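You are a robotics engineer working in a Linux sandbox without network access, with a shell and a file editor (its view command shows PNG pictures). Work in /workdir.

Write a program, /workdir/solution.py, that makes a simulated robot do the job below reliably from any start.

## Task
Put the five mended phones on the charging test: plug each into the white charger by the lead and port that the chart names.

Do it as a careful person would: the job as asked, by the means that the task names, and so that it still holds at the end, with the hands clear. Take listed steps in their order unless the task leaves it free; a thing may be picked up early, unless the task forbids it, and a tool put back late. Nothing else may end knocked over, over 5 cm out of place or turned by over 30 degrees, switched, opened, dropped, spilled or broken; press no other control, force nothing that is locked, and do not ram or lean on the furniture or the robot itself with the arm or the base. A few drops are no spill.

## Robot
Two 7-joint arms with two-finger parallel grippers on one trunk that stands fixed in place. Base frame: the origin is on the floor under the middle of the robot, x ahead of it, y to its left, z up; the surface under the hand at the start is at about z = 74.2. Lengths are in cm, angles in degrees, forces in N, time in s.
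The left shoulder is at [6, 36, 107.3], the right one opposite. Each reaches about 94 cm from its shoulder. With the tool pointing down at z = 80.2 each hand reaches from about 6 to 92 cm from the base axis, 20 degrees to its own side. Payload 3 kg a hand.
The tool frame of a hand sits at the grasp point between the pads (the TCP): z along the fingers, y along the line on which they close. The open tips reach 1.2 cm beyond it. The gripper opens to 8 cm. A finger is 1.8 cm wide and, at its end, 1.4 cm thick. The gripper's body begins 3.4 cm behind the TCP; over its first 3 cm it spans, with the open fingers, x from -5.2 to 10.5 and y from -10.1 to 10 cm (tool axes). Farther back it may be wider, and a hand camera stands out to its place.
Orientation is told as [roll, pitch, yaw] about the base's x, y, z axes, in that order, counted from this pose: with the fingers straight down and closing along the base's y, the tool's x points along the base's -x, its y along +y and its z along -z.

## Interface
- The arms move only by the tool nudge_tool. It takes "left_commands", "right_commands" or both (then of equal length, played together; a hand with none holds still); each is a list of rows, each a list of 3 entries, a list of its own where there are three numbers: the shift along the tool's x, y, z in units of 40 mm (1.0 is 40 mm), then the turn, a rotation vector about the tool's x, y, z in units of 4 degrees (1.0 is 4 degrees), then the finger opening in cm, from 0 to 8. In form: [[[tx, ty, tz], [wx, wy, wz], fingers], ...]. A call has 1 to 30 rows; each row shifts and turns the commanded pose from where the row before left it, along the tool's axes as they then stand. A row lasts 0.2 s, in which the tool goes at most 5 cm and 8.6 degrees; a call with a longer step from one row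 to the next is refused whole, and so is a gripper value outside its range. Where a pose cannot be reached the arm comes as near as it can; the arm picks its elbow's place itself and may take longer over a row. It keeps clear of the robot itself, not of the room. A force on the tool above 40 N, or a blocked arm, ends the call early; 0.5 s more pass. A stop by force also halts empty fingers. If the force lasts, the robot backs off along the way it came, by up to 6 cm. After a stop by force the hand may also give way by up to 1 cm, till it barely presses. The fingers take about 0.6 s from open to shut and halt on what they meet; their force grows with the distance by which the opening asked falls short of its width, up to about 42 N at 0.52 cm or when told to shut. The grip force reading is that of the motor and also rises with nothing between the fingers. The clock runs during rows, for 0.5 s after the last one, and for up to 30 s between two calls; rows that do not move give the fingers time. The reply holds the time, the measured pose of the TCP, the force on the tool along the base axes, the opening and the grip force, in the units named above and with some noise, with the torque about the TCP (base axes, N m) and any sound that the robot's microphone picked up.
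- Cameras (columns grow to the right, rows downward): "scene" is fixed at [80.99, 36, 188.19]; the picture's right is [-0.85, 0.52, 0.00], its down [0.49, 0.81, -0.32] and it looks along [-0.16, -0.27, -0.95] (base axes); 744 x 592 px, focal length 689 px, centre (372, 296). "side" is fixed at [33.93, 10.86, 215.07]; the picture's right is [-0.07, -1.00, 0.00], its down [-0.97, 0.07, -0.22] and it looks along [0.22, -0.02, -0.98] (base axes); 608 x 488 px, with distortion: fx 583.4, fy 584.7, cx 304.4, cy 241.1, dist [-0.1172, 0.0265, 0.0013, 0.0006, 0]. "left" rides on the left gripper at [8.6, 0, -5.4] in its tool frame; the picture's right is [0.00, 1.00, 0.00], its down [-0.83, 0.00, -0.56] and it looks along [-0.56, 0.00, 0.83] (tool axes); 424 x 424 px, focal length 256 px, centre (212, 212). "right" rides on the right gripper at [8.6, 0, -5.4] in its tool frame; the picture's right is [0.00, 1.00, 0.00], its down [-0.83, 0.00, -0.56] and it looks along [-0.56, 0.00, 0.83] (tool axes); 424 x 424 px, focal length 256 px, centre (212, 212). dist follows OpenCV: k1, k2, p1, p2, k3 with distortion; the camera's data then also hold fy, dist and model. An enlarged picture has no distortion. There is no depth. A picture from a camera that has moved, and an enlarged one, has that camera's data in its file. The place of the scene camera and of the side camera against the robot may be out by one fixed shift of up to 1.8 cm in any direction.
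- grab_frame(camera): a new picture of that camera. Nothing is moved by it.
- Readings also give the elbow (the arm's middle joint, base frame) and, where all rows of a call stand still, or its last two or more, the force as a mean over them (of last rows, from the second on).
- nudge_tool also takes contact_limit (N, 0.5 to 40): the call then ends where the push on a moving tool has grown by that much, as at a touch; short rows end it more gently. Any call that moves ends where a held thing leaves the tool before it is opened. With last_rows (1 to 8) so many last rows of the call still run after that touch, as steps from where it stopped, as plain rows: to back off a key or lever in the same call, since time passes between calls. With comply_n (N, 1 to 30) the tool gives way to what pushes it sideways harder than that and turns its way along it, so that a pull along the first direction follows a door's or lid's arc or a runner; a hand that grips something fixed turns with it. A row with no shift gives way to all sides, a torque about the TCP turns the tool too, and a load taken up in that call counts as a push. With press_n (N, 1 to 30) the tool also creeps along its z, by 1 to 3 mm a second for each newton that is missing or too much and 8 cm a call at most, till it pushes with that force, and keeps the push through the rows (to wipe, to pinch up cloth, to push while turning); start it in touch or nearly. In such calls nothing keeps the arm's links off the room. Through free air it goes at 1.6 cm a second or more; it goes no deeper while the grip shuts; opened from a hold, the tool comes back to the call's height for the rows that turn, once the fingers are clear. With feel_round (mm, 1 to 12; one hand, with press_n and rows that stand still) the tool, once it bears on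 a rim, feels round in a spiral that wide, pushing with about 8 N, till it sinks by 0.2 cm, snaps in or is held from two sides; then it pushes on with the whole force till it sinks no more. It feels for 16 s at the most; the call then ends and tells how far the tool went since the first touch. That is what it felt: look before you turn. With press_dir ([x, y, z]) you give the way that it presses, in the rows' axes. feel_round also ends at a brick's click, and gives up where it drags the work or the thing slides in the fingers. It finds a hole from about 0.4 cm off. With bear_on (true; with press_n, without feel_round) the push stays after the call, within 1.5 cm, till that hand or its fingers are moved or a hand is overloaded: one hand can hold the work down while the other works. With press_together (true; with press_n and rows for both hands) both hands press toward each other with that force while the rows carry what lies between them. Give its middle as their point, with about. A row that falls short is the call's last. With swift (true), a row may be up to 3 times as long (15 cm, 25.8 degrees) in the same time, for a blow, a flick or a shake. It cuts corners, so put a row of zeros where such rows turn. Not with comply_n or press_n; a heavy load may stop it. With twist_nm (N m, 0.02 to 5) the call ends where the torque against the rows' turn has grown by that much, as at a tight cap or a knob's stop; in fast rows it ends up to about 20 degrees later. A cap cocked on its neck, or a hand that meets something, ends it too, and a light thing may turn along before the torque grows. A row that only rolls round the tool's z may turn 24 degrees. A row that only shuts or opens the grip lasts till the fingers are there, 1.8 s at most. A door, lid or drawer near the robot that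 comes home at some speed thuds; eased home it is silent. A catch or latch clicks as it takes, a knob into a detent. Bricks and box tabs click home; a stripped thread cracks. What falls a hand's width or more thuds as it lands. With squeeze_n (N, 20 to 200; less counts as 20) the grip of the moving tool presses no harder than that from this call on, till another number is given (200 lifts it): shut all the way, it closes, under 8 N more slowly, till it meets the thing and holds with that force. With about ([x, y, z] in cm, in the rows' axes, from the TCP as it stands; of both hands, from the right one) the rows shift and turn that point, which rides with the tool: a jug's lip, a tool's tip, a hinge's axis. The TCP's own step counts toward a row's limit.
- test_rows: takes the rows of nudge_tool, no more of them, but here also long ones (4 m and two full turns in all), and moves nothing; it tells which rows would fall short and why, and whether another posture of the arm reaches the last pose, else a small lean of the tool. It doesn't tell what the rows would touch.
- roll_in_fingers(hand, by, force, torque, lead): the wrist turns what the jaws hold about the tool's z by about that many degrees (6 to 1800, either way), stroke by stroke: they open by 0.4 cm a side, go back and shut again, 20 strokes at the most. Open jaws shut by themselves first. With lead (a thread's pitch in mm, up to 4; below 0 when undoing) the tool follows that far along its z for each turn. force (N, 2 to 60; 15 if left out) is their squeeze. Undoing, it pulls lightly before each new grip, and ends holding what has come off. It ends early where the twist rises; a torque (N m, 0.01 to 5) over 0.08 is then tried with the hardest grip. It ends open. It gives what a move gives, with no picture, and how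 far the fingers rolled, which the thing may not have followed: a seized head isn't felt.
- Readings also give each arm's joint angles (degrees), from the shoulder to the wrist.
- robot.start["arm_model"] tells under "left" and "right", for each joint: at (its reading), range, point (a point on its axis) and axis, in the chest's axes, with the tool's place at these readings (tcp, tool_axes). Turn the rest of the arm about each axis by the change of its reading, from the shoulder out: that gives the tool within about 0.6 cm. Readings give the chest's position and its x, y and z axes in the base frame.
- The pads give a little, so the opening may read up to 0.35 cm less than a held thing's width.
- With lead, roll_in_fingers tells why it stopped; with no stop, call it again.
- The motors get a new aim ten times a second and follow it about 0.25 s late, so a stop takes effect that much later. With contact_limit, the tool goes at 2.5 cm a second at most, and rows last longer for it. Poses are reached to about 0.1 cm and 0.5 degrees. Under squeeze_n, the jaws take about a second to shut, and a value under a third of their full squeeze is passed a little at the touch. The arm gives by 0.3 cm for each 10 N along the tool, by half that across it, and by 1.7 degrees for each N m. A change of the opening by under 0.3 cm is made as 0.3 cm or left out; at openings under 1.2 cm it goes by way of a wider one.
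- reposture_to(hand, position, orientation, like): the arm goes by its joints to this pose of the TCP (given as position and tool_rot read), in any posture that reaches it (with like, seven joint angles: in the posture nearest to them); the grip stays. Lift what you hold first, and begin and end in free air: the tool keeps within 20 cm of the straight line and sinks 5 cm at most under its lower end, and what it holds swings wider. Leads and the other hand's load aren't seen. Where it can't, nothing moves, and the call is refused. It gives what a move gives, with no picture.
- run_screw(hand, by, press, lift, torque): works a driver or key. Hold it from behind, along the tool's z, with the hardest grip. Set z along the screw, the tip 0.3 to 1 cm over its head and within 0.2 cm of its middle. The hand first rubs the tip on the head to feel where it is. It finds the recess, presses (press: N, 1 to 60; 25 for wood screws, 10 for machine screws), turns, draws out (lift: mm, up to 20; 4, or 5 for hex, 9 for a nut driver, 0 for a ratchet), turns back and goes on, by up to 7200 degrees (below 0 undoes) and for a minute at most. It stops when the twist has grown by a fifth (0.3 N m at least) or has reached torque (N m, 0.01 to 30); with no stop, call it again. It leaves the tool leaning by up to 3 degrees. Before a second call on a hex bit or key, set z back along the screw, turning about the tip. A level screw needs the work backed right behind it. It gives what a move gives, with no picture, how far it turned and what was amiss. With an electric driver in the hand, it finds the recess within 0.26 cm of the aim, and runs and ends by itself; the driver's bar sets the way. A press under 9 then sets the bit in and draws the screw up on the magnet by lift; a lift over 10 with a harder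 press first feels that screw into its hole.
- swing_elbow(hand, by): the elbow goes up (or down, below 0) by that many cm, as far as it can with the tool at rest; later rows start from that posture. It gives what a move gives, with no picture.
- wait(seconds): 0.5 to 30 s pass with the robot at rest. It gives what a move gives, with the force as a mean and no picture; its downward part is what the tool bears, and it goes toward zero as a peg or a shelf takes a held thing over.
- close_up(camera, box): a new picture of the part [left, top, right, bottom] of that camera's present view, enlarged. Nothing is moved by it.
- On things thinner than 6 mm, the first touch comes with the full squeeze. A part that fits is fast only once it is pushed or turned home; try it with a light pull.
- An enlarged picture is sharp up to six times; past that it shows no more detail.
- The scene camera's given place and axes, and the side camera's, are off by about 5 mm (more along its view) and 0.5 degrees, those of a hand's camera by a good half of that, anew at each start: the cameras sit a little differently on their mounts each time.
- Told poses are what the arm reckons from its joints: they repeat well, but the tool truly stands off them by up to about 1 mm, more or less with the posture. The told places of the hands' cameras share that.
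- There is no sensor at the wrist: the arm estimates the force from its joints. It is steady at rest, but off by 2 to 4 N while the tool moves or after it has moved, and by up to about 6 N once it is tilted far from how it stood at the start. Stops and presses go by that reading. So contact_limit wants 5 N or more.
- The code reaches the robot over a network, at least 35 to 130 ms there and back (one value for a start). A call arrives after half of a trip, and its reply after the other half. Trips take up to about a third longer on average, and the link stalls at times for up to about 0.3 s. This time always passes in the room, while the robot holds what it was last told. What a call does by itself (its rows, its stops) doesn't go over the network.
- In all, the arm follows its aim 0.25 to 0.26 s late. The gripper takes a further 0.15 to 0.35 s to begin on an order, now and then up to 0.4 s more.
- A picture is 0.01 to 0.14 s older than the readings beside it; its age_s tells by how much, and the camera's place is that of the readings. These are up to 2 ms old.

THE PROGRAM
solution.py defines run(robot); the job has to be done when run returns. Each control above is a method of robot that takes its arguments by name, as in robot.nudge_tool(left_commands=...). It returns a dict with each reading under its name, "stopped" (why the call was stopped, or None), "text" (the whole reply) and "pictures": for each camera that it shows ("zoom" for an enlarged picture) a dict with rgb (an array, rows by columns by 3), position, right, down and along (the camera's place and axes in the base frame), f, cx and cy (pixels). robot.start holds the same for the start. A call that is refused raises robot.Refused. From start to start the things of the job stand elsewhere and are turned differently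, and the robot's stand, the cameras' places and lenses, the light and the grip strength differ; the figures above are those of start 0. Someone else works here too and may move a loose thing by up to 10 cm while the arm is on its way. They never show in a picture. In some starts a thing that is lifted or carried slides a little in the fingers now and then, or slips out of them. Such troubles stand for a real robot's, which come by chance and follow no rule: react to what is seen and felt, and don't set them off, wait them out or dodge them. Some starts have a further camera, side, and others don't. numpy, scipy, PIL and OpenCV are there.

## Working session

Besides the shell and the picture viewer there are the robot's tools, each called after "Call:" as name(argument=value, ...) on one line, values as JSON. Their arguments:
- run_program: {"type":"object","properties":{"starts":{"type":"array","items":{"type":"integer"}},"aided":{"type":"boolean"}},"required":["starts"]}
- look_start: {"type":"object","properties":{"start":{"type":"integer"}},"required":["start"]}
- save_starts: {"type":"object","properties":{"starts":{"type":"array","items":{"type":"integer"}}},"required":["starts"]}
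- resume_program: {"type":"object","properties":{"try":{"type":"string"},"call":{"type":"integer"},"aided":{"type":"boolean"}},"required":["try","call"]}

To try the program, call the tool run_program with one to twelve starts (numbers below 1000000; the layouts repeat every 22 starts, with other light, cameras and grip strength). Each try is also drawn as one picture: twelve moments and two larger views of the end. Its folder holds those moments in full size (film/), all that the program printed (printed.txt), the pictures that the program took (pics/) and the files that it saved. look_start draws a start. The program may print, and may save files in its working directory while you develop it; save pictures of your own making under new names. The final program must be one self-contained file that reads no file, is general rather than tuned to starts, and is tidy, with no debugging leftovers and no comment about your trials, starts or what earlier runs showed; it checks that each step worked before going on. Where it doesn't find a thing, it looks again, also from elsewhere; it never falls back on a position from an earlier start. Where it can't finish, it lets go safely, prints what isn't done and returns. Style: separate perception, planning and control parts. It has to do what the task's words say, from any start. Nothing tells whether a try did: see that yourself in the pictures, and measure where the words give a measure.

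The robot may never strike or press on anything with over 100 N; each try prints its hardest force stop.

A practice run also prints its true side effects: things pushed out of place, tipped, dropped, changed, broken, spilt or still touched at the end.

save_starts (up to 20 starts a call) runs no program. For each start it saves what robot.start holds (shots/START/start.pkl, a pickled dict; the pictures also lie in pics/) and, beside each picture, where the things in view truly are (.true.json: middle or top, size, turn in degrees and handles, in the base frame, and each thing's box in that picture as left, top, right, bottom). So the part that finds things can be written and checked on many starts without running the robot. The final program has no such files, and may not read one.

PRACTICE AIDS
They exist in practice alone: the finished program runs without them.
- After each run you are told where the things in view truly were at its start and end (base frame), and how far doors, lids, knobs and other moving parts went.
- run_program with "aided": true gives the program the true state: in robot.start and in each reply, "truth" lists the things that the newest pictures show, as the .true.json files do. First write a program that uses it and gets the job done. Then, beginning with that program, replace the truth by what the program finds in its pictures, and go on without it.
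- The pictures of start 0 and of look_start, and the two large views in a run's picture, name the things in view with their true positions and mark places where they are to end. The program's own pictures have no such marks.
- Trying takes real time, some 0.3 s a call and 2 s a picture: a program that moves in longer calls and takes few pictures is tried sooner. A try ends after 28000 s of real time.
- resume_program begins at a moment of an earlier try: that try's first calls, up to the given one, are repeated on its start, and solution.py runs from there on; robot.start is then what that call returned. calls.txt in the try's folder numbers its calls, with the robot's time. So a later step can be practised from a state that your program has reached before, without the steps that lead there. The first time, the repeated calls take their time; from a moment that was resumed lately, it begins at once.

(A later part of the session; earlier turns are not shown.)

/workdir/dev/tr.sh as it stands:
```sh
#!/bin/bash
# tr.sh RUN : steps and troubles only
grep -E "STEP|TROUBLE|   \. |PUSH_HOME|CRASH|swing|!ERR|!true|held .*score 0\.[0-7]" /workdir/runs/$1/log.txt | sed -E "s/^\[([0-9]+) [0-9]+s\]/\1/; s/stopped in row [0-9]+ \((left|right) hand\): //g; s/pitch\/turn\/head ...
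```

Call:
run_program(starts=[77,83,101,76,84,85,86,87,88,91,93,102], aided=true)

```text
start 77: the program ran to its end; ended at 1082 s after 522 calls; force stops 0; side effects: none; picture: runs/046_start77/film.png
truly, at the start (base frame, cm): green lead middle [64.7, 26.8, 74.4]; large green plug middle [63.2, 16.4, 74.6], turned -176.0 degrees; oval green plug middle [67.5, 16.7, 74.5], turned -176.0 degrees; red lead middle [50.8, 20.3, 74.2]; large red plug middle [47.6, 10.3, 74.4], turned 175.0 degrees; small red plug middle [52.0, 10.0, 74.3], turned 175.0 degrees; yellow lead middle [62.3, -0.7, 74.4]; large yellow plug middle [60.1, 9.6, 74.6], turned 0.0 degrees; oval yellow plug middle [64.5, 9.5, 74.5], turned 0.0 degrees; white lead middle [54.2, -21.8, 74.3]; large white plug middle [54.2, -11.4, 74.6], turned -12.0 degrees; small white plug middle [58.5, -12.4, 74.5], turned -12.0 degrees; blue lead middle [77.3, -28.0, 74.4]; large blue plug middle [70.3, -20.2, 74.6], turned 30.0 degrees; oval blue plug middle [74.1, -18.1, 74.5], turned 30.0 degrees; mended phone middle [82.5, 14.2, 80.0], turned -90.0 degrees
truly, at the end (base frame, cm): green lead middle [63.4, 10.2, 76.3]; large green plug middle [69.7, 2.6, 76.4], turned -90.0 degrees; oval green plug middle [75.4, 14.2, 80.0], turned -90.0 degrees; red lead middle [63.3, 2.2, 76.4]; large red plug middle [69.7, -4.6, 76.4], turned -90.0 degrees; small red plug middle [75.4, 6.6, 80.0], turned -90.0 degrees; yellow lead middle [63.3, 0.7, 76.2]; large yellow plug middle [69.8, 6.2, 76.4], turned -90.0 degrees; oval yellow plug middle [75.4, -1.0, 80.0], turned -90.0 degrees; white lead middle [63.8, -11.0, 76.4]; large white plug middle [69.7, -8.2, 76.4], turned -90.0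 degrees; small white plug middle [75.4, -8.6, 80.1], turned -90.0 degrees; blue lead middle [66.2, -7.8, 76.8]; large blue plug middle [69.7, -1.0, 76.4], turned -90.0 degrees; oval blue plug middle [75.4, -16.2, 80.0], turned -90.0 degrees
All five phones are plugged in as the chart says.

start 83: the program ran to its end; ended at 1287 s after 609 calls; force stops 0; side effects: none; picture: runs/046_start83/film.png
truly, at the start (base frame, cm): green lead middle [66.0, 38.5, 74.5]; large green plug middle [68.4, 28.2, 74.6], turned -154.0 degrees; oval green plug middle [72.3, 30.2, 74.5], turned -154.0 degrees; red lead middle [63.4, 37.7, 74.6]; large red plug middle [57.1, 29.3, 74.4], turned 155.0 degrees; small red plug middle [61.0, 27.6, 74.6], turned 153.0 degrees; yellow lead middle [68.6, 4.4, 74.4]; large yellow plug middle [64.5, 14.1, 74.6], turned 11.0 degrees; oval yellow plug middle [68.9, 14.9, 74.5], turned 11.0 degrees; white lead middle [64.1, -14.5, 74.5]; large white plug middle [63.4, -3.8, 74.6], turned -8.0 degrees; small white plug middle [67.5, -4.9, 74.6], turned -8.0 degrees; blue lead middle [66.4, -8.4, 74.5]; large blue plug middle [65.4, 2.1, 74.6], turned -7.0 degrees; oval blue plug middle [69.7, 1.5, 74.6], turned -6.0 degrees; main board middle [67.5, -29.3, 75.6], turned -90.0 degrees
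truly, at the end (base frame, cm): green lead middle [68.6, 25.5, 76.3]; large green plug middle [74.8, 17.6, 76.4], turned -90.0 degrees; oval green plug middle [80.4, 29.1, 80.0], turned -90.0 degrees; red lead middle [68.4, 17.8, 76.5]; large red plug middle [74.7, 10.4, 76.4], turned -90.0 degrees; small red plug middle [80.4, 21.6, 80.0], turned -90.0 degrees; yellow lead middle [68.3, 15.7, 76.2]; large yellow plug middle [74.8, 21.2, 76.4], turned -90.0 degrees; oval yellow plug middle [80.4, 14.0, 80.0], turned -90.0 degrees; white lead middle [68.6, 4.8, 76.4]; large white plug middle [74.8, 6.8, 76.4], turned -90.0 degrees; small white plug middle [80.4, 6.4, 80.1], turned -90.0 degrees; blue lead middle [69.0, 4.6, 76.5]; large blue plug middle [74.8, 14.0, 76.4], turned 90.0 degrees; oval blue plug middle [80.5, -1.3, 80.0], turned -90.0 degrees
All five phones are plugged in as the chart says.

start 101: the program ran to its end; ended at 1083 s after 523 calls; force stops 0; side effects: none; picture: runs/046_start101/film.png
truly, at the start (base frame, cm): green lead middle [70.3, 23.6, 74.4]; large green plug middle [65.3, 14.4, 74.6], turned 164.0 degrees; oval green plug middle [69.6, 13.2, 74.5], turned 164.0 degrees; red lead middle [57.6, 22.9, 74.4]; large red plug middle [52.1, 14.0, 74.4], turned 161.0 degrees; small red plug middle [56.3, 12.6, 74.5], turned 161.0 degrees; yellow lead middle [59.9, -15.6, 74.4]; large yellow plug middle [54.2, -6.6, 74.6], turned 11.0 degrees; oval yellow plug middle [58.5, -5.8, 74.5], turned 11.0 degrees; white lead middle [53.6, -22.2, 74.3]; large white plug middle [51.2, -12.0, 74.4], turned 1.0 degrees; small white plug middle [55.5, -12.0, 74.5], turned 2.0 degrees; blue lead middle [74.4, -27.6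, 74.4]; large blue plug middle [67.7, -19.5, 74.6], turned 27.0 degrees; oval blue plug middle [71.7, -17.5, 74.5], turned 27.0 degrees; main board middle [62.5, -44.3, 75.6], turned -90.0 degrees
truly, at the end (base frame, cm): green lead middle [65.7, 8.5, 77.0]; large green plug middle [69.8, 2.6, 76.4], turned -90.0 degrees; oval green plug middle [75.4, 14.2, 80.0], turned -90.0 degrees; red lead middle [63.5, 3.0, 76.3]; large red plug middle [69.7, -4.6, 76.4], turned -91.0 degrees; small red plug middle [75.4, 6.6, 80.0], turned -90.0 degrees; yellow lead middle [64.0, -0.9, 76.2]; large yellow plug middle [69.8, 6.2, 76.4], turned -90.0 degrees; oval yellow plug middle [75.4, -1.0, 80.0], turned -90.0 degrees; white lead middle [63.4, -9.6, 76.4]; large white plug middle [69.7, -8.2, 76.4], turned -90.0 degrees; small white plug middle [75.4, -8.6, 80.1], turned -90.0 degrees; blue lead middle [63.8, -9.8, 76.4]; large blue plug middle [69.7, -1.0, 76.4], turned -90.0 degrees; oval blue plug middle [75.4, -16.2, 80.0], turned -90.0 degrees
All five phones are plugged in as the chart says.

start 76: the program ran to its end; ended at 1363 s after 630 calls; force stops 0; side effects: none; picture: runs/046_start76/film.png
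truly, at the start (base frame, cm): green lead middle [63.7, 27.2, 74.4]; large green plug middle [62.6, 16.8, 74.6], turned -174.0 degrees; oval green plug middle [67.0, 17.3, 74.5], turned -174.0 degrees; red lead middle [60.2, 12.2, 74.6]; large red plug middle [58.6, 2.5, 74.6], turned 172.0 degrees; small red plug middle [63.0, 1.9, 74.5], turned 172.0 degrees; yellow lead middle [54.8, 0.2, 74.4]; large yellow plug middle [54.7, 10.6, 74.6], turned -12.0 degrees; oval yellow plug middle [59.0, 9.7, 74.5], turned -12.0 degrees; white lead middle [62.6, -22.0, 74.4]; large white plug middle [55.6, -14.4, 74.6], turned 30.0 degrees; small white plug middle [59.2, -12.1, 74.5], turned 31.0 degrees; blue lead middle [66.7, -28.0, 74.5]; large blue plug middle [61.0, -19.3, 74.6], turned 20.0 degrees; oval blue plug middle [65.2, -17.7, 74.5], turned 23.0 degrees; mended phone middle [77.5, -16.2, 80.0], turned -90.0 degrees
truly, at the end (base frame, cm): green lead middle [59.3, 9.8, 78.3]; large green plug middle [64.7, 2.6, 76.4], turned 90.0 degrees; oval green plug middle [70.5, 14.2, 80.1], turned 90.0 degrees; red lead middle [58.4, 0.9, 76.5]; large red plug middle [64.7, -4.6, 76.4], turned -90.0 degrees; small red plug middle [70.4, 6.6, 80.0], turned -90.0 degrees; yellow lead middle [58.5, 4.3, 79.0]; large yellow plug middle [64.7, 6.2, 76.4], turned -91.0 degrees; oval yellow plug middle [70.4, -1.0, 80.0], turned -90.0 degrees; white lead middle [58.7, -10.8, 76.5]; large white plug middle [64.8, -8.2, 76.4], turned -90.0 degrees; small white plug middle [70.4, -8.6, 80.1], turned -90.0 degrees; blue lead middle [58.7, -9.9, 76.5]; large blue plug middle [64.8, -1.0, 76.4], turned -90.0 degrees; oval blue plug middle [70.4, -16.1, 80.0], turned -90.0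 degrees
Trying again: the plug sits badly in the fingers
All five phones are plugged in as the chart says.

start 84: the program ran to its end; ended at 1372 s after 741 calls; force stops 0; side effects: none; picture: runs/046_start84/film.png
truly, at the start (base frame, cm): green lead middle [70.5, 31.5, 74.4]; large green plug middle [62.8, 24.3, 74.6], turned 145.0 degrees; oval green plug middle [66.5, 21.8, 74.5], turned 145.0 degrees; red lead middle [46.2, 23.0, 74.2]; large red plug middle [42.3, 13.2, 74.4], turned 171.0 degrees; small red plug middle [46.7, 12.6, 74.3], turned 171.0 degrees; yellow lead middle [53.2, -9.3, 74.4]; large yellow plug middle [55.0, 1.3, 74.6], turned -28.0 degrees; oval yellow plug middle [58.8, -0.8, 74.5], turned -28.0 degrees; white lead middle [46.2, -17.1, 74.2]; large white plug middle [46.1, -6.6, 74.4], turned -12.0 degrees; small white plug middle [50.4, -7.6, 74.5], turned -12.0 degrees; blue lead middle [65.8, -15.4, 74.4]; large blue plug middle [58.9, -7.5, 74.6], turned 29.0 degrees; oval blue plug middle [62.7, -5.4, 74.5], turned 29.0 degrees; mended phone middle [77.5, -11.2, 80.0], turned -90.0 degrees
truly, at the end (base frame, cm): green lead middle [60.1, 14.9, 77.1]; large green plug middle [64.8, 7.6, 76.4], turned 90.0 degrees; oval green plug middle [70.5, 19.2, 80.1], turned 90.0 degrees; red lead middle [58.4, 7.8, 76.3]; large red plug middle [64.7, 0.4, 76.4], turned -90.0 degrees; small red plug middle [70.4, 11.6, 80.0], turned -90.0 degrees; yellow lead middle [58.4, 5.3, 76.3]; large yellow plug middle [64.7, 11.2, 76.4], turned -90.0 degrees; oval yellow plug middle [70.4, 4.0, 80.0], turned -90.0 degrees; white lead middle [58.5, -5.1, 76.4]; large white plug middle [64.7, -3.2, 76.4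], turned -90.0 degrees; small white plug middle [70.4, -3.6, 80.1], turned -90.0 degrees; blue lead middle [58.8, -5.3, 76.4]; large blue plug middle [64.8, 4.0, 76.4], turned -90.0 degrees; oval blue plug middle [70.4, -11.2, 80.0], turned -90.0 degrees
Trying again: something lies under the fingers
Trying again: something lies under the fingers
Trying again: something lies under the fingers
Trying again: something lies under the fingers
Trying again: something lies under the fingers
Trying again: a move was stopped: stopped in row 10 (left hand): the force on the tool changed by as much as was asked; the commanded pose now lies on the row's line, as far along as the tool got
All five phones are plugged in as the chart says.

start 85: the program ran to its end; ended at 1288 s after 618 calls; force stops 0; side effects: none; picture: runs/046_start85/film.png
truly, at the start (base frame, cm): green lead middle [74.2, 28.2, 74.4]; large green plug middle [67.1, 20.5, 74.6], turned 150.0 degrees; oval green plug middle [71.0, 18.3, 74.5], turned 150.0 degrees; red lead middle [62.8, 22.4, 74.4]; large red plug middle [58.4, 12.9, 74.6], turned 168.0 degrees; small red plug middle [62.7, 12.0, 74.5], turned 168.0 degrees; yellow lead middle [60.4, -9.5, 74.4]; large yellow plug middle [60.8, 1.0, 74.6], turned -14.0 degrees; oval yellow plug middle [65.1, -0.1, 74.5], turned -14.0 degrees; white lead middle [58.6, -22.0, 74.4]; large white plug middle [51.4, -14.5, 74.4], turned 32.0 degrees; small white plug middle [54.9, -12.4, 74.5], turned 30.0 degrees; blue lead middle [62.5, -29.7, 74.5]; large blue plug middle [64.2, -19.5, 74.6], turned -21.0 degrees; oval blue plug middle [68.3, -20.8, 74.5], turned -22.0 degrees; mended phone middle [82.5, -16.2, 80.0],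 turned -90.0 degrees
truly, at the end (base frame, cm): green lead middle [64.2, 11.4, 76.7]; large green plug middle [69.8, 2.6, 76.4], turned 90.0 degrees; oval green plug middle [75.5, 14.1, 80.0], turned -90.0 degrees; red lead middle [63.3, 2.3, 76.3]; large red plug middle [69.7, -4.6, 76.4], turned -90.0 degrees; small red plug middle [75.4, 6.6, 80.0], turned -90.0 degrees; yellow lead middle [63.4, 0.3, 76.4]; large yellow plug middle [69.8, 6.2, 76.4], turned -90.0 degrees; oval yellow plug middle [75.5, -1.0, 80.0], turned -90.0 degrees; white lead middle [64.0, -11.2, 76.1]; large white plug middle [69.7, -8.2, 76.4], turned -90.0 degrees; small white plug middle [75.4, -8.6, 80.1], turned -90.0 degrees; blue lead middle [65.3, -9.1, 77.8]; large blue plug middle [69.7, -1.0, 76.4], turned -90.0 degrees; oval blue plug middle [75.5, -16.2, 80.0], turned -90.0 degrees
Trying again: the fingers do not hold the lead properly: 0.57 cm
All five phones are plugged in as the chart says.

start 86: the program ran to its end; ended at 913 s after 463 calls; force stops 0; side effects: none; picture: runs/046_start86/film.png
truly, at the start (base frame, cm): green lead middle [67.2, 35.8, 74.4]; large green plug middle [63.5, 26.0, 74.6], turned 171.0 degrees; oval green plug middle [67.8, 25.4, 74.5], turned 171.0 degrees; red lead middle [42.4, 21.3, 74.2]; large red plug middle [47.1, 12.0, 74.4], turned -141.0 degrees; small red plug middle [50.5, 14.8, 74.3], turned -141.0 degrees; yellow lead middle [61.8, -2.2, 74.4]; large yellow plug middle [54.1, 4.9, 74.6], turned 35.0 degrees; oval yellow plug middle [57.7, 7.4, 74.5], turned 35.0 degrees; white lead middle [48.8, -14.2, 74.2]; large white plug middle [50.5, -3.9, 74.4], turned -22.0 degrees; small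 white plug middle [54.5, -5.5, 74.6], turned -22.0 degrees; blue lead middle [67.3, -15.2, 74.4]; large blue plug middle [63.8, -5.4, 74.6], turned 5.0 degrees; oval blue plug middle [68.5, -4.7, 74.5], turned 6.0 degrees; mended phone middle [82.5, 24.2, 80.0], turned -90.0 degrees
truly, at the end (base frame, cm): green lead middle [63.4, 19.7, 76.3]; large green plug middle [69.7, 12.6, 76.4], turned -90.0 degrees; oval green plug middle [75.5, 24.2, 80.0], turned -90.0 degrees; red lead middle [63.4, 12.8, 76.3]; large red plug middle [69.7, 5.4, 76.4], turned -90.0 degrees; small red plug middle [75.4, 16.6, 80.0], turned -90.0 degrees; yellow lead middle [63.7, 9.7, 76.3]; large yellow plug middle [69.8, 16.2, 76.4], turned -90.0 degrees; oval yellow plug middle [75.4, 8.9, 80.0], turned -90.0 degrees; white lead middle [63.3, 1.3, 76.2]; large white plug middle [69.7, 1.8, 76.4], turned -90.0 degrees; small white plug middle [75.3, 1.4, 80.0], turned -90.0 degrees; blue lead middle [63.8, -0.1, 76.2]; large blue plug middle [69.8, 9.0, 76.4], turned -90.0 degrees; oval blue plug middle [75.4, -6.2, 80.0], turned -90.0 degrees
All five phones are plugged in as the chart says.

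start 87: the program ran to its end; ended at 2400 s after 1390 calls; force stops 0; side effects: none; picture: runs/046_start87/film.png
truly, at the start (base frame, cm): green lead middle [66.3, 23.9, 74.4]; large green plug middle [62.9, 14.0, 74.6], turned 173.0 degrees; oval green plug middle [67.3, 13.5, 74.5], turned 173.0 degrees; red lead middle [55.9, 12.3, 74.4]; large red plug middle [54.1, 2.0, 74.6], turned -178.0 degrees; small red plug middle [58.5, 2.3, 74.5], turned -178.0 degrees; yellow lead middle [62.6, -15.8, 74.4]; large yellow plug middle [60.3, -5.7, 74.6], turned 2.0 degrees; oval yellow plug middle [64.4, -5.4, 74.5], turned -4.0 degrees; white lead middle [54.2, -13.8, 74.3]; large white plug middle [49.3, -4.6, 74.4], turned 16.0 degrees; small white plug middle [53.4, -3.5, 74.4], turned 17.0 degrees; blue lead middle [72.4, -30.6, 74.4]; large blue plug middle [70.5, -20.3, 74.6], turned -2.0 degrees; oval blue plug middle [74.9, -20.5, 74.5], turned -2.0 degrees; mended phone middle [82.5, 14.2, 80.0], turned -90.0 degrees
truly, at the end (base frame, cm): green lead middle [57.6, 8.7, 74.7]; large green plug middle [69.7, 2.6, 76.4], turned -90.0 degrees; oval green plug middle [59.8, 22.9, 74.5], turned -21.0 degrees; red lead middle [63.2, 2.0, 78.4]; large red plug middle [69.7, -4.6, 76.4], turned -90.0 degrees; small red plug middle [75.3, 6.5, 80.0], turned -89.0 degrees; yellow lead middle [61.2, 4.5, 76.0]; large yellow plug middle [69.7, 6.2, 76.4], turned 90.0 degrees; oval yellow plug middle [69.2, -3.1, 76.3], turned -149.0 degrees; white lead middle [64.0, -11.4, 76.4]; large white plug middle [69.7, -8.2, 76.4], turned -90.0 degrees; small white plug middle [75.4, -8.6, 80.1], turned -90.0 degrees; blue lead middle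 [55.7, 1.7, 75.6]; large blue plug middle [69.5, -1.1, 76.4], turned -84.0 degrees; oval blue plug middle [46.1, -3.2, 74.8], turned 167.0 degrees
Trying again: something lies under the fingers
Trying again: the fingers do not hold the lead properly: 0.59 cm
Trying again: the port does not show
Trying again: the five phones are not in view
Trying again: a move was stopped: stopped in row 12 (right hand): the force on the tool changed by as much as was asked; the commanded pose now lies on the row's line, as far along as the tool got
Trying again: the port does not show
Trying again: the five phones are not in view
Trying again: the port does not show
Trying again: the five phones are not in view
Stopped: dev abort
Not done: the small plug of the lead for phone 1 from the left.
Not done: the small plug of the lead for phone 3 from the left.
Not done: the small plug of the lead for phone 5 from the left.

start 88: the program ran to its end; ended at 1074 s after 526 calls; force stops 0; side effects: none; picture: runs/046_start88/film.png
truly, at the start (base frame, cm): green lead middle [62.8, 32.6, 74.4]; large green plug middle [57.3, 23.7, 74.6], turned 160.0 degrees; oval green plug middle [61.4, 22.2, 74.5], turned 160.0 degrees; red lead middle [52.2, 26.8, 74.3]; large red plug middle [47.1, 17.6, 74.4], turned 164.0 degrees; small red plug middle [51.4, 16.4, 74.3], turned 163.0 degrees; yellow lead middle [63.4, -1.0, 74.4]; large yellow plug middle [60.8, 9.1, 74.6], turned 2.0 degrees; oval yellow plug middle [65.2, 9.2, 74.5], turned 2.0 degrees; white lead middle [59.3, -20.2, 74.4]; large white plug middle [56.7, -10.0, 74.6], turned 1.0 degrees; small white plug middle [61.1, -10.0, 74.5], turned 1.0 degrees; blue lead middle [56.1, -15.0, 74.5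]; large blue plug middle [55.2, -4.7, 74.6], turned -7.0 degrees; oval blue plug middle [59.6, -5.1, 74.5], turned -7.0 degrees; mended phone middle [82.5, -6.2, 80.0], turned -90.0 degrees
truly, at the end (base frame, cm): green lead middle [63.5, 20.3, 76.3]; large green plug middle [69.8, 12.6, 76.4], turned -90.0 degrees; oval green plug middle [75.5, 24.2, 80.0], turned -90.0 degrees; red lead middle [64.8, 11.9, 76.9]; large red plug middle [69.7, 5.4, 76.4], turned -90.0 degrees; small red plug middle [75.4, 16.6, 80.0], turned -90.0 degrees; yellow lead middle [63.9, 9.6, 76.2]; large yellow plug middle [69.8, 16.2, 76.4], turned -90.0 degrees; oval yellow plug middle [75.5, 9.0, 80.1], turned -90.0 degrees; white lead middle [63.4, 2.4, 76.5]; large white plug middle [69.7, 1.8, 76.4], turned -90.0 degrees; small white plug middle [75.4, 1.4, 80.1], turned -90.0 degrees; blue lead middle [63.8, -0.4, 76.3]; large blue plug middle [69.8, 9.0, 76.4], turned -90.0 degrees; oval blue plug middle [75.4, -6.2, 80.0], turned -90.0 degrees
All five phones are plugged in as the chart says.

start 91: the program ran to its end; ended at 1301 s after 597 calls; force stops 0; side effects: none; picture: runs/046_start91/film.png
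truly, at the start (base frame, cm): green lead middle [66.4, 29.1, 74.4]; large green plug middle [60.3, 20.6, 74.6], turned 157.0 degrees; oval green plug middle [64.3, 18.9, 74.5], turned 157.0 degrees; red lead middle [36.1, 12.8, 74.2]; large red plug middle [37.7, 2.5, 74.4], turned -159.0 degrees; small red plug middle [41.8, 4.1, 74.3], turned -159.0 degrees; yellow lead middle [51.6, 4.3, 74.4]; large yellow plug middle [52.8, 14.7, 74.6], turned -19.0 degrees; oval yellow plug middle [57.0, 13.3, 74.5], turned -19.0 degrees; white lead middle [37.4, -20.8, 74.2]; large white plug middle [42.0, -11.5, 74.4], turned -39.0 degrees; small white plug middle [45.4, -14.3, 74.5], turned -39.0 degrees; blue lead middle [57.8, -17.7, 74.4]; large blue plug middle [53.5, -8.2, 74.6], turned 12.0 degrees; oval blue plug middle [57.8, -7.3, 74.5], turned 12.0 degrees; mended phone middle [72.5, 14.2, 80.0], turned -90.0 degrees
truly, at the end (base frame, cm): green lead middle [55.0, 5.7, 77.5]; large green plug middle [59.8, 2.6, 76.4], turned 90.0 degrees; oval green plug middle [65.5, 14.2, 80.0], turned 90.0 degrees; red lead middle [53.5, 3.0, 76.6]; large red plug middle [59.7, -4.6, 76.4], turned -90.0 degrees; small red plug middle [65.4, 6.6, 80.0], turned -90.0 degrees; yellow lead middle [53.3, 0.6, 76.4]; large yellow plug middle [59.8, 6.2, 76.4], turned -90.0 degrees; oval yellow plug middle [65.4, -1.0, 80.0], turned -90.0 degrees; white lead middle [53.8, -11.0, 76.4]; large white plug middle [59.7, -8.2, 76.4], turned -90.0 degrees; small white plug middle [65.4, -8.6, 80.1], turned -90.0 degrees; blue lead middle [53.7, -10.1, 76.4]; large blue plug middle [59.7, -1.0, 76.4], turned -90.0 degrees; oval blue plug middle [65.4, -16.2, 80.0], turned -90.0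 degrees
All five phones are plugged in as the chart says.

start 93: the program ran to its end; ended at 1004 s after 504 calls; force stops 0; side effects: none; picture: runs/046_start93/film.png
truly, at the start (base frame, cm): green lead middle [71.4, 36.0, 74.4]; large green plug middle [74.8, 26.2, 74.6], turned -148.0 degrees; oval green plug middle [78.6, 28.4, 74.5], turned -147.0 degrees; red lead middle [63.1, 37.3, 74.4]; large red plug middle [61.5, 26.6, 74.6], turned 175.0 degrees; small red plug middle [65.3, 27.6, 74.5], turned -177.0 degrees; yellow lead middle [62.4, 10.0, 74.4]; large yellow plug middle [66.0, 19.8, 74.6], turned -32.0 degrees; oval yellow plug middle [69.7, 17.5, 74.5], turned -32.0 degrees; white lead middle [65.4, -5.4, 74.4]; large white plug middle [63.8, 4.6, 74.6], turned 1.0 degrees; small white plug middle [68.0, 4.8, 74.5], turned 3.0 degrees; blue lead middle [71.6, -16.0, 74.4]; large blue plug middle [68.5, -6.0, 74.6], turned 5.0 degrees; oval blue plug middle [72.9, -5.6, 74.5], turned 5.0 degrees; main board middle [67.5, -34.3, 75.6], turned -90.0 degrees
truly, at the end (base frame, cm): green lead middle [68.5, 20.2, 76.3]; large green plug middle [74.7, 12.6, 76.4], turned -90.0 degrees; oval green plug middle [80.5, 24.2, 80.0], turned -90.0 degrees; red lead middle [68.4, 12.8, 76.4]; large red plug middle [74.7, 5.4, 76.4], turned -90.0 degrees; small red plug middle [80.4, 16.6, 80.0], turned -90.0 degrees; yellow lead middle [68.3, 10.6, 76.3]; large yellow plug middle [74.7, 16.2, 76.4], turned -90.0 degrees; oval yellow plug middle [80.5, 9.0, 80.0], turned -90.0 degrees; white lead middle [68.5, 0.1, 76.2]; large white plug middle [74.7, 1.8, 76.4], turned -90.0 degrees; small white plug middle [80.4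, 1.4, 80.1], turned -90.0 degrees; blue lead middle [70.4, 0.8, 77.7]; large blue plug middle [74.7, 9.0, 76.4], turned -90.0 degrees; oval blue plug middle [80.4, -6.2, 80.0], turned -90.0 degrees
All five phones are plugged in as the chart says.

start 102: the program ran to its end; ended at 975 s after 491 calls; force stops 0; side effects: none; picture: runs/046_start102/film.png
truly, at the start (base frame, cm): green lead middle [58.9, 34.0, 74.4]; large green plug middle [58.3, 23.5, 74.6], turned -171.0 degrees; oval green plug middle [62.6, 24.2, 74.5], turned -171.0 degrees; red lead middle [41.1, 15.4, 74.2]; large red plug middle [41.4, 4.9, 74.4], turned -166.0 degrees; small red plug middle [45.7, 6.0, 74.3], turned -166.0 degrees; yellow lead middle [61.9, 6.9, 74.4]; large yellow plug middle [56.3, 15.3, 74.6], turned 30.0 degrees; oval yellow plug middle [60.2, 17.5, 74.5], turned 30.0 degrees; white lead middle [60.0, -27.7, 74.5]; large white plug middle [54.3, -18.6, 74.6], turned 20.0 degrees; small white plug middle [58.8, -17.8, 74.5], turned 21.0 degrees; blue lead middle [65.7, -24.5, 74.5]; large blue plug middle [65.1, -14.5, 74.6], turned -9.0 degrees; oval blue plug middle [69.1, -14.4, 74.5], turned -8.0 degrees; mended phone middle [77.5, -11.2, 80.0], turned -90.0 degrees
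truly, at the end (base frame, cm): green lead middle [58.5, 15.4, 76.4]; large green plug middle [64.8, 7.6, 76.4], turned -90.0 degrees; oval green plug middle [70.4, 19.2, 80.0], turned -90.0 degrees; red lead middle [58.4, 7.9, 76.3]; large red plug middle [64.7, 0.4, 76.4], turned -90.0 degrees; small red plug middle [70.4, 11.6, 80.0], turned -90.0 degrees; yellow lead middle [58.2, 6.5, 76.2]; large yellow plug middle [64.7, 11.2, 76.4], turned -90.0 degrees; oval yellow plug middle [70.4, 4.0, 80.0], turned -90.0 degrees; white lead middle [58.4, -4.9, 76.4]; large white plug middle [64.7, -3.2, 76.4], turned -90.0 degrees; small white plug middle [70.4, -3.6, 80.1], turned -90.0 degrees; blue lead middle [58.7, -5.2, 76.4]; large blue plug middle [64.8, 4.0, 76.4], turned -90.0 degrees; oval blue plug middle [70.4, -11.2, 80.0], turned -90.0 degrees
All five phones are plugged in as the chart says.
```

```bash
cd /workdir && rm -rf runs/046*/pics; W=200 dev/tr.sh 046_start87 | head -70
```

```text
42 STEP rLl cost 13.9 at [21.8,3.4] pth -15 0 -88  way [([28,7],-73),([25,-6],-33)]
87 STEP wLl cost 16.1 at [30.6,-6.1] pth -15 0 127  way [([31,-8],45),([22,1],5)]
129 SCENE d011 gL(13,15,-100) gS(9,15,-95) rS(27,11,104) yL(-) !true [15.7 -4.9] z74.6 t90 yS(12,-5,86|0.8) wS(34,-12,-128|0.8) bL(6,-20,89) bS(1,-20,87)
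141 SCENE d012 gL(13,15,-97) gS(9,15,-98) rS(27,11,104) yL(-) !true [15.7 -4.9] z74.6 t90 yS(12,-5,87|0.6) wS(34,-12,-128|0.8) bL(6,-20,91|0.8) bS(1,-20,87)
154 SCENE d013 gL(13,15,-100) gS(9,15,-95) rS(27,11,104) yL(-) !true [15.7 -4.9] z74.6 t90 yS(12,-5,87) wS(33,-12,-128|0.8) bL(5,-20,88) bS(-) !true [  1.  -19.7] z74.5 t90
155   swing True right [43,-1,111] 0 [22,3,16,108,13,87,36] off 14 strain 0 room 72 [] 
166 SCENE d014 gL(13,15,-98) gS(9,15,-98) rS(27,11,105) yL(-) !true [15.7 -4.9] z74.6 t90 yS(-) !true [11.6 -4.6] z74.5 t90 wS(34,-12,-129|0.8) bL(6,-20,86) bS(1,-20,91|0.8)
166 STEP gLl cost 49.1 at [13.4,15.2] pth -15 0 -100  way [([14,23],-125),([22,12],-80)]
208 SCENE d019 gS(13,18,42) rS(28,11,101) yL(-) !true [15.7 -4.9] z74.6 t90 yS(12,-5,87|0.7) wS(34,-12,-128|0.8) bL(6,-20,89) bS(1,-20,87)
220 SCENE d020 gS(13,18,42) rS(28,11,101) yL(-) !true [15.7 -4.9] z74.6 t90 yS(12,-5,88|0.6) wS(34,-12,-128|0.8) bL(6,-20,91) bS(1,-20,86)
233 SCENE d021 gS(13,18,42) rS(27,11,101) yL(-) !true [15.7 -4.9] z74.6 t90 yS(11,-5,87) wS(33,-12,-128|0.8) bL(5,-20,88) bS(-) !true [  1.  -19.7] z74.5 t90
245 SCENE d022 gS(13,18,42) rS(28,11,102) yL(-) !true [15.7 -4.9] z74.6 t90 yS(16,-6,130|0.6) !ERR 4.6 44 wS(34,-12,-129|0.8) bL(6,-20,87|0.8) bS(1,-20,91|0.8)
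245 STEP yLr cost 50.7 cord 2 at [15.5,-11.9] pth -15 0 89 goal ([20,-16.5],0) way [([28,-28],137),([37,-18],72)]
277 SCENE d024 gS(13,18,42) rS(27,11,101) yL(-) !true [14.9  0.7] z105.5 t20 yS(23,1,160|0.8) !ERR 2.6 85 wS(33,-12,-129|0.8) bL(5,-20,87) bS(1,-20,87)
290 SCENE d025 gS(13,18,43) rS(28,11,102) yL(-) !true [ 39.3 -43.6] z132.7 t21 yS(-) !true [ 43.3 -45.8] z111.5 t6 wS(34,-12,-128|0.8) bL(6,-20,91|0.8) bS(1,-20,88|0.8)
303 SCENE d026 gS(13,18,40) rS(27,11,102) yL(-) !true [ 17.5 -16.2] z104.8 t12 yS(24,-17,159|0.8) !ERR 2.5 83 wS(33,-12,-128|0.8) bL(5,-20,87) bS(-) !true [  1.  -19.7] z74.5 t90
315 SCENE d027 gS(13,18,42) rS(27,11,102) yL(-) !true [29.5  0.8] z104.9 t12 yS(36,-0,155|0.8) !ERR 2.8 80 wS(34,-12,-129|0.8) bL(6,-20,88) bS(1,-20,90|0.8)
315 STEP bLr cost 62.0 cord 2 at [5.5,-24.0] pth -15 0 89 goal ([20,-15],0) way [([28,-28],134),([37,-19],74)]
317    . r {} [70.4,-23.0,85.5] [0.1,0.1,89.3] F [-0.5,0.9,1.1] 1.3 [heard: thud]
321 TROUBLE something lies under the fingers
338 SCENE d029 gS(13,18,41) rS(27,11,101) yL(7,-17,156) yS(13,-12,113) wS(33,-12,-129|0.8) bL(5,-20,85) bS(2,-20,100|0.6) !ERR 0.8 12
338 STEP yLr cost 40.2 at [6.7,-16.6] pth 0 180 156 goal ([15.5,-21],-40) way [([34,3],-70),([29,-10],-55)]
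370 STEP yLr cost 8.4 at [15.6,-20.5] pth -15 0 -30  way [([35,-2],40),([25,7],20)]
411 STEP bLr cost 52.6 cord 6 at [5.6,-27.8] pth 0 0 86 goal ([25.2,27],0) 
439 STEP bLl cost 26 at [17.7,24.8] pth -15 0 -30  way [([34,-7],43),([25,2],18)]
492 STEP ySl cost 0 at [30.7,1.3] pth -15 0 -137  
525 TROUBLE the fingers do not hold the lead properly: 0.5 cm
547 SCENE d053 gS(13,18,41) rS(28,11,102) yS(30,1,-132|0.8) !ERR 0.3 53 wS(34,-13,-139) bS(35,-12,-127)
547 STEP wSl cost 17.5 cord 5 at [28.3,-7.8] pth -15 0 -135 goal ([25.9,-11.9],-114) 
573 SCENE d055 gS(13,18,42) rS(28,11,102) yS(30,1,-132|0.8) !ERR 0.3 53 wS(29,-19,-110|0.8) bS(35,-12,-128)
573 STEP wSl cost 0 at [28.7,-18.6] pth -15 0 -110  
611 SCENE d061 gS(13,18,42) rS(28,11,102) yS(30,1,-132|0.8) !ERR 0.3 53 bS(35,-12,-128)
611 STEP bSr cost 4.4 at [34.6,-11.7] pth -15 0 -128  
641 STEP STICKS False
666 TROUBLE the port does not show
672    . r {cl: 8.0} [41.9,-11.9,75.9] [0.1,-14.5,-127.9] F [-1,-0.1,5] 1.1 [contact; ]
732 SCENE d075 gS(13,18,42) rS(28,11,102) yS(30,1,-133|0.8) !ERR 0.3 52 bS(34,-15,-176)
732 STEP bSr cost 10.4 at [34.3,-14.7] pth -15 0 -176  
740 STEP UNKINK ([36.7,5.8],-178,21.5)
760 SCENE d077 gS(13,18,42) rS(27,11,102) yS(-) !true [30.2  1.3] z74.7 t80 bS(38,6,147)
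773 SCENE d078 gS(13,18,43) rS(28,11,103) yS(30,2,-140|0.8) !ERR 0.7 45 bS(38,6,146)
773 STEP gSl cost 16.8 at [13.2,18.1] pth -15 0 43 goal ([16.5,23],69) 
799 SCENE d080 gS(17,23,70) rS(28,11,102) yS(-) !true [29.4  1.6] z74.7 t81 bS(38,6,147)
811 SCENE d081 gS(17,23,70) rS(28,11,103) yS(29,2,-134|0.8) !ERR 0.7 55 bS(38,6,146)
811 STEP bSr cost 7.4 at [38.4,6.0] pth -15 0 146  
819 STEP UNKINK ([27.1,20.6],150,22.9)
839 SCENE d083 gS(16,24,69) rS(27,11,102) yS(29,2,-128|0.8) !ERR 0.1 52 bS(28,22,108|0.8)
839 STEP rSr cost 14.8 at [27.4,11.4] pth -15 0 102  
875 SCENE d088 gS(16,23,68) yS(19,-1,-93|0.8) !ERR 0.2 65 bS(28,21,108)
875 STEP ySl cost 32.5 at [19.3,-1.2] pth -15 0 -93 goal ([30,-1.5],-121) 
883 STEP UNKINK ([35.9,0.1],-147,10.4)
903 STEP ySr cost 18.6 at [34.2,1.2] pth -15 0 -150  
946 STEP STICKS True
972 SCENE d102 gS(16,24,70) yS(-) !true [ 3.1 -0.2] z79.7 t110 bS(29,20,109)
985 SCENE d103 gS(17,23,70) yS(-) !true [ 3.1 -0.2] z79.7 t110 bS(29,20,109)
998 SCENE d104 gS(18,-42,84|0.5) !ERR 65.2 15 yS(16,7,168|0.5) !ERR 15 80 bS(-) !true [28.8 20.5] z74.4 t89
999   swing True right [43,-1,111] 0 [23,3,16,108,13,88,36] off 14 strain 0 room 71.9 [] 
1010 SCENE d105 gS(16,24,70) yS(-) !true [ 3.1 -0.2] z79.7 t110 bS(29,20,111)
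1010 STEP bSr cost 58.5 cord 3 at [27.7,14.5] pth 0 0 86 goal ([15.3,-19.8],-68) 
1019    . r {cl: 8.0} [60.9,-20.3,84.9] [0,0,-57.8] F [3.1,3.2,-0.4] 0.2 [contact; ]
1019 TROUBLE contact; 
1041 SCENE d107 gS(16,24,70) yS(-) !true [ 6.6 -2.9] z77 t128 bS(25,16,66)
1054 SCENE d108 gS(17,23,70) yS(20,5,165|0.5) !ERR 16 50 bS(26,16,69)
1054 STEP bSr cost 38.4 at [25.5,15.5] pth -15 0 69  
1088 TROUBLE the port does not show
1153 SCENE d116 gS(17,23,70) yS(6,-3,-30) !ERR 0.6 35 bS(26,15,68|0.8) !ERR 0.2 65
1153 STEP bSr cost 29.0 cord 2 at [26.9,10.9] pth 0 0 76 goal ([14.9,-20.7],-68) 
1182 SCENE d118 gS(16,24,70) yS(-) !true [ 6.6 -2.9] z77 t128 bS(13,-24,-58|0.8) !ERR 0.3 70
1195 SCENE d119 gS(17,23,70) yS(-) !true [ 6.6 -2.9] z77 t128 bS(-) !true [ 13.  -24.9] z75 t78
1208 SCENE d120 gS(16,-41,177|0.6) !ERR 64.8 72 yS(18,8,165|0.5) !ERR 16.4 50 bS(13,-24,-65|0.8) !ERR 0.2 63
```

```bash
cd /workdir && awk -F'[][ ]' '$2>=611 && $2<=735' runs/046_start87/log.txt | cut -c1-210; echo; awk -F'[][ ]' '$2>=903 && $2<=965' runs/046_start87/log.txt | cut -c1-210; grep ORDERS runs/046_start87/log.txt
```

```text
[611 1178s] SCENE d061 gS(13,18,42|0.99) rS(28,11,102|0.99) yS(30,1,-132|0.88) !ERR 0.3 53 bS(35,-12,-128|0.99) cpu5.4
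[611 1178s] STEP blue small right cost 4.4 cord 0.0 at [34.6, -11.72] pitch/turn/head -15.0 0.0 -128 goal None way []
[615 1193s]   aim d062 err [-0.08, -0.05] 0 z 74.3 tilt 90
[619 1201s]   grip 1.1 30.0
[628 1226s]   port d063 [76.13, -16.13, 80.0] moved [0.2, -0.35, -0.05] score 0.74
[630 1228s]   port d064 [76.18, -16.2, 79.99] moved [0.25, -0.41, -0.06] score 0.98
[631 1228s]   held d065 [0.43, 0.66] up -8.5 roll -2.0 score 0.87 true [-0.02, -0.25] up 1
[633 1232s]   port d066 [76.18, -16.22, 80.0] sight [-0.0, -0.02, 0.01] score 1.0
[636 1241s]   seat True off [0.97, 0.03, 0.09] pushes 0.23~
[637 1241s]   held d067 [-0.03, -0.06] up 2.0 roll 2.0 score 0.9 true [-0.5, -0.01] up 25
[639 1246s]   home 1.48 [75.16, -16.18, 80.48]
[641 1249s]   port d068 [76.18, -16.3, 80.01] sight [-0.0, -0.08, 0.01] score 0.67
[641 1249s] STEP STICKS False
[648 1262s]   port d069 [76.28, -16.69, 80.39] moved [0.35, -0.9, 0.34] score 0.0
[650 1263s]   port d070 [78.33, -14.89, 79.71] moved [2.4, 0.9, -0.34] score 0.29
[656 1273s]   port d071 [73.98, -15.17, 80.41] moved [-1.95, 0.62, 0.36] score 0.02
[658 1275s]   port d072 [75.33, -16.28, 80.48] moved [-0.6, -0.49, 0.43] score 0.02
[664 1285s]   port d073 [76.23, -14.86, 80.82] moved [0.3, 0.93, 0.77] score 0.16
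[666 1286s]   port d074 [74.28, -15.04, 79.89] moved [-1.65, 0.75, -0.16] score 0.01
[666 1286s] TROUBLE the port does not show
[672 1307s]    . r {'contact_limit': 8.0} [41.92, -11.99, 75.91] [0.1, -14.5, -127.9] F [-1.0, -0.1, 5.0] 1.1 ['stopped in row 5 (right hand): contact; ']
[732 1350s] SCENE d075 gS(13,18,42|0.99) rS(28,11,102|0.99) yS(30,1,-133|0.88) !ERR 0.3 52 bS(34,-15,-176|0.98) cpu5.7
[732 1350s] STEP blue small right cost 10.4 cord 0.0 at [34.32, -14.7] pitch/turn/head -15.0 0.0 -176 goal None way []

[903 1633s] SCENE d090 gS(17,23,70|0.99) yS(34,1,-150|0.98) bS(29,20,115|0.99) cpu4.8
[903 1633s] STEP yellow small right cost 18.64 cord 0.0 at [34.25, 1.22] pitch/turn/head -15.0 0.0 -150 goal None way []
[907 1647s]   aim d091 err [-0.07, -0.17] -1 z 74.5 tilt 90
[911 1655s]   grip 1.14 29.8
[919 1680s]   port d092 [76.28, -1.03, 79.94] moved [0.25, -0.11, -0.11] score 0.98
[920 1680s]   held d093 [0.29, 0.59] up -0.5 roll 3.0 score 0.94 true [0.02, 0.15] up 0
[922 1686s]   port d094 [76.28, -1.06, 79.97] sight [-0.0, -0.03, 0.03] score 0.98
[937 1728s]   seat True off [0.45, 0.2, -0.2] pushes 1.69 1.36 1.57 1.47 1.54 1.49 1.55 0.70
[938 1728s]   held d095 [-0.05, 0.28] up 4.5 roll 7.0 score 0.89 true [-0.55, 0.4] up 9
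[940 1734s]   home 1.49 [74.88, -1.09, 80.56]
[942 1737s]   port d096 [76.28, -0.84, 79.46] sight [0.0, 0.22, -0.51] score 0.76
[946 1752s]   home -0.20~ 0.69 1.52 [74.83, -1.11, 80.61]
[946 1752s] STEP STICKS True
[951 1762s]   gap d097 yellow small None true [73.83, -1.3, 79.7] port [76.28, -1.06, 79.97]
[953 1764s]   gap d098 yellow small None true [73.83, -1.3, 79.7] port [76.28, -1.06, 79.97]
[955 1766s]   gap d099 yellow small None true [73.83, -1.3, 79.7] port [76.28, -1.06, 79.97]
[957 1768s]   gap d100 yellow small None true [73.83, -1.3, 79.7] port [76.28, -1.06, 79.97]
[959 1770s]   gap d101 yellow small None true [73.83, -1.3, 79.7] port [76.28, -1.06, 79.97]
[30 23s] ORDERS [75.96, -0.81] -0.11 [0.0, 0.01, -0.07, -0.02, 0.0] [('green', 0, [5.4, 3.5]), ('red', 1, [5.4, -3.7]), ('yellow', 2, [5.4, 7.1]), ('white', 3, [5.4, -7.4]), ('blue', 4, [5.4, -0.1])] cam [[0.13, 0.1, -0.08], [-0.3, 0.17, 0.42]]
```

```bash
cd /workdir && cat src/e_close.py; sed -n '/^def find_camera_place/,/^def /p' src/b_view.py; grep -E "held|aim|seat|STEP" runs/046_start87/log.txt | cut -c1-130 | sed -n 1,60p | grep -E "held|right|left" | cut -c1-120
```

```text
def port_outline(size, gap):
    """Pairs of points just inside and outside of a port's opening, as (left, up)."""
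    wide, high = np.array(size) / 2
    pairs = []
    for side in (-1, 1):
        pairs += [((c, side * (high - gap)), (c, side * (high + gap)))
                  for c in np.linspace(-0.85, 0.85, 8) * wide]
        pairs += [((side * (wide - gap), h), (side * (wide + gap), h))
                  for h in np.linspace(-0.6, 0.6, 5) * high]
    return np.array(pairs).transpose(1, 0, 2)


def fit_port(views, kind, near, heading):
    """The middle of a port, and the fit in the poorest view; its distance needs two views."""
    depth = len(views) > 1
    walls = [log_grey(view.smooth) + 1.5 * np.abs(view.colour) for view in views]
    axes = Rotation.from_euler("z", heading, degrees=True).as_matrix().T
    sight = (near - views[0].position) @ axes.T
    ways = np.array([sight / sight[0] @ axes, axes[1], axes[2]])

    def match(size, gap):
        inside, outside = port_outline(size, gap) @ axes[1:]

        def score(shifts):
            middles = (near + shifts @ ways)[:, None]
            return np.array([np.tanh(3 * (sample(wall, view.pixels(middles + outside))
                                          - sample(wall, view.pixels(middles + inside)))).mean(axis=1)
                             for view, wall in zip(views, walls)])
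        return score

    fits = []
    for size in kind.ports:
        rough, fine = match(size, 0.09), match(size, 0.035)
        shift, _ = climb(lambda s: rough(s).sum(axis=0), np.zeros(3),
                         [[(2.0 * depth, 0.25), (0.8, 0.08), (0.72, 0.08)]])
        shift, _ = climb(lambda s: fine(s).sum(axis=0), shift,
                         [[(0.4 * depth, 0.05), (0.1, 0.02), (0.1, 0.02)], [(0, 1), (0.02, 0.01), (0.02, 0.01)]])
        fits.append((near + shift @ ways, fine(shift[None]).min()))
    return max(fits, key=lambda fit: fit[1])


def fit_held_plug(views, kind, usual, level):
    """The middle of the plug between the fingers, the pitch and roll that would level it, and the fit.

    The views are in the tool's frame, with different things behind the plug, so that only its
    own edges show in all of them. usual is its expected middle; level has its expected axes as rows.
    """
    long, wide, high = kind.length / 2, kind.width / 2, kind.height / 2
    beside_cord = np.outer([-1, 1], np.linspace(0.34, wide - 0.18, 4)).ravel()
    flanks = np.repeat([-wide, wide], 4)
    edges = np.array([np.column_stack(np.broadcast_arrays(*edge)) for edge in (
        (long - 0.05, np.linspace(0.25 - wide, wide - 0.25, 8), high),
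        (-long, beside_cord, high - 0.03), (-long, beside_cord, -high),
        (-long, flanks, np.tile(np.linspace(0.18 - high, high - 0.18, 4), 2)))])
    across = np.zeros(edges.shape)
    across[:3, :, 2], across[3, :, 1] = 0.028, 0.028
    sight = (usual - views[0].position) @ level.T * (1, 0, 1)
    sight /= np.linalg.norm(sight)
    ways = np.array([sight, (-sight[2], 0, sight[0]), (0, 1, 0)])
    images = [np.log(blur(view.rgb, 1.5) + 0.08) for view in views]

    def sharpness(poses):
        turns = Rotation.from_euler("yx", poses[:, 3:], degrees=True).as_matrix()[:, None]
        sides = [usual + ((poses[:, :3] @ ways)[:, None, None] + (edges + gap) @ turns) @ level
                 for gap in (across, -across)]
        steps = [np.abs(np.subtract(*(sample(image, view.pixels(side)) for side in sides))).sum(axis=-1)
                 for view, image in zip(views, images)]
        return np.tanh(5 * np.min(steps, axis=0)).mean(axis=2)

    def merit(poses):
        unusual = np.sum((poses / (0.3, 0.5, 0.3, 9, 12)) ** 2, axis=1)
        return sharpness(poses) @ (0.3, 0.25, 0.3, 0.15) - 0.07 * np.sqrt(1 + 4 * unusual)

    stages = [[(0.75, 0.25), (0.81, 0.03), (0, 1), (27, 1.5), (0, 1)],
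              [(0.2, 0.05), (0.03, 0.01), (0.12, 0.03), (1.5, 0.5), (4, 2)]]
    fits = []
    for roll in sorted(span(28, 7), key=abs):
        fits.append(climb(merit, [0, 0, 0, 0, roll], stages))
        if fits[0][1] > 0.8:
            break
    pose, _ = max(fits, key=lambda fit: fit[1])
    return usual + pose[:2] @ ways[:2] @ level, pose[3:], sharpness(pose[None])[0, :3].mean()


def find_gap(view, station, lead, kind):
    """The plug at a port and how far it stands out, or draws its phone out; None if no plug shows there."""
    port, ahead = lead.plugged[kind], heading_vector(station.heading)
    face, drawn = port[:2], -np.inf
    if kind is SMALL:
        face = find_phone_front(view, station.phones[lead.phone].colour, face, station.heading)
        if face is None:
            return None
        drawn = station.local(face)[0] - 0.8
    plug = fit_plug(Tinted(view, lead.colour), kind, face - (kind.length / 2 + 0.2) * ahead,
                    port[2] - kind.height / 2, 0.55, station.heading, 0)
    return (plug, max((face - plug.xy) @ ahead - kind.length / 2, drawn)) if plug.score > 0.35 else None


[42 28s] STEP red large left cost 13.97 cord 0.0 at [21.83, 3.4] pitch/turn/head -15.0 0.0 -88 goal None way [([28.0, 7.
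[63 102s]   held d004 [0.0, 0.0] up -1.5 roll -2.0 score 0.98 true [0.07, -0.09] up 0
[87 131s] STEP white large left cost 16.13 cord 0.0 at [30.69, -6.1] pitch/turn/head -15.0 0.0 127 goal None way [([31.0
[108 210s]   held d009 [0.03, -0.07] up 1.5 roll 0.0 score 0.82 true [0.16, 0.0] up 7
[166 277s] STEP green large left cost 49.16 cord 0.0 at [13.43, 15.26] pitch/turn/head -15.0 0.0 -100 goal None way [([1
[187 349s]   held d017 [-0.01, -0.03] up -2.0 roll 0.0 score 0.95 true [0.08, -0.04] up 0
[245 413s] STEP yellow large right cost 50.71 cord 2.0 at [15.54, -11.95] pitch/turn/head -15.0 0.0 89 goal ([20.0, -16.
[315 538s] STEP blue large right cost 62.04 cord 2.0 at [5.53, -24.03] pitch/turn/head -15.0 0.0 89 goal ([20.0, -15.0],
[338 570s] STEP yellow large right cost 40.22 cord 0.0 at [6.7, -16.64] pitch/turn/head 0.0 180.0 156 goal ([15.5, -21.0
[370 661s] STEP yellow large right cost 8.49 cord 0.0 at [15.63, -20.56] pitch/turn/head -15.0 0.0 -30 goal None way [([
[390 737s]   held d034 [-0.06, -0.14] up 2.5 roll 0.0 score 0.99 true [-0.05, -0.06] up 4
[411 760s] STEP blue large right cost 52.67 cord 6.0 at [5.69, -27.86] pitch/turn/head 0.0 0.0 86 goal ([25.2, 27.0], 0)
[439 825s] STEP blue large left cost 26.0 cord 0.0 at [17.71, 24.89] pitch/turn/head -15.0 0.0 -30 goal None way [([34.0
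[461 906s]   held d041 [-0.01, -0.03] up 2.0 roll -2.0 score 0.96 true [0.14, -0.02] up 4
[492 948s] STEP yellow small left cost 0.0 cord 0.0 at [30.76, 1.32] pitch/turn/head -15.0 0.0 -137 goal None way []
[507 982s]   held d051 [0.19, 0.6] up 3.0 roll 7.0 score 0.85 true [0.1, 0.21] up 0
[547 1063s] STEP white small left cost 17.52 cord 5.0 at [28.31, -7.86] pitch/turn/head -15.0 0.0 -135 goal ([25.9, -11.
[573 1111s] STEP white small left cost 0.0 cord 0.0 at [28.74, -18.61] pitch/turn/head -15.0 0.0 -110 goal None way []
[590 1156s]   held d059 [0.03, 0.06] up -0.5 roll 2.0 score 0.94 true [0.12, 0.0] up 0
[611 1178s] STEP blue small right cost 4.4 cord 0.0 at [34.6, -11.72] pitch/turn/head -15.0 0.0 -128 goal None way []
[631 1228s]   held d065 [0.43, 0.66] up -8.5 roll -2.0 score 0.87 true [-0.02, -0.25] up 1
[637 1241s]   held d067 [-0.03, -0.06] up 2.0 roll 2.0 score 0.9 true [-0.5, -0.01] up 25
[732 1350s] STEP blue small right cost 10.4 cord 0.0 at [34.32, -14.7] pitch/turn/head -15.0 0.0 -176 goal None way []
[773 1417s] STEP green small left cost 16.82 cord 0.0 at [13.25, 18.14] pitch/turn/head -15.0 0.0 43 goal ([16.5, 23.0],
[811 1468s] STEP blue small right cost 7.4 cord 0.0 at [38.45, 6.05] pitch/turn/head -15.0 0.0 146 goal None way []
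[839 1518s] STEP red small right cost 14.86 cord 0.0 at [27.4, 11.42] pitch/turn/head -15.0 0.0 102 goal None way []
[854 1561s]   held d086 [0.01, 0.02] up -0.5 roll 0.0 score 0.97 true [0.08, 0.03] up -1
[875 1584s] STEP yellow small left cost 32.54 cord 0.0 at [19.32, -1.28] pitch/turn/head -15.0 0.0 -93 goal ([30.0, -1.5
[903 1633s] STEP yellow small right cost 18.64 cord 0.0 at [34.25, 1.22] pitch/turn/head -15.0 0.0 -150 goal None way []
```

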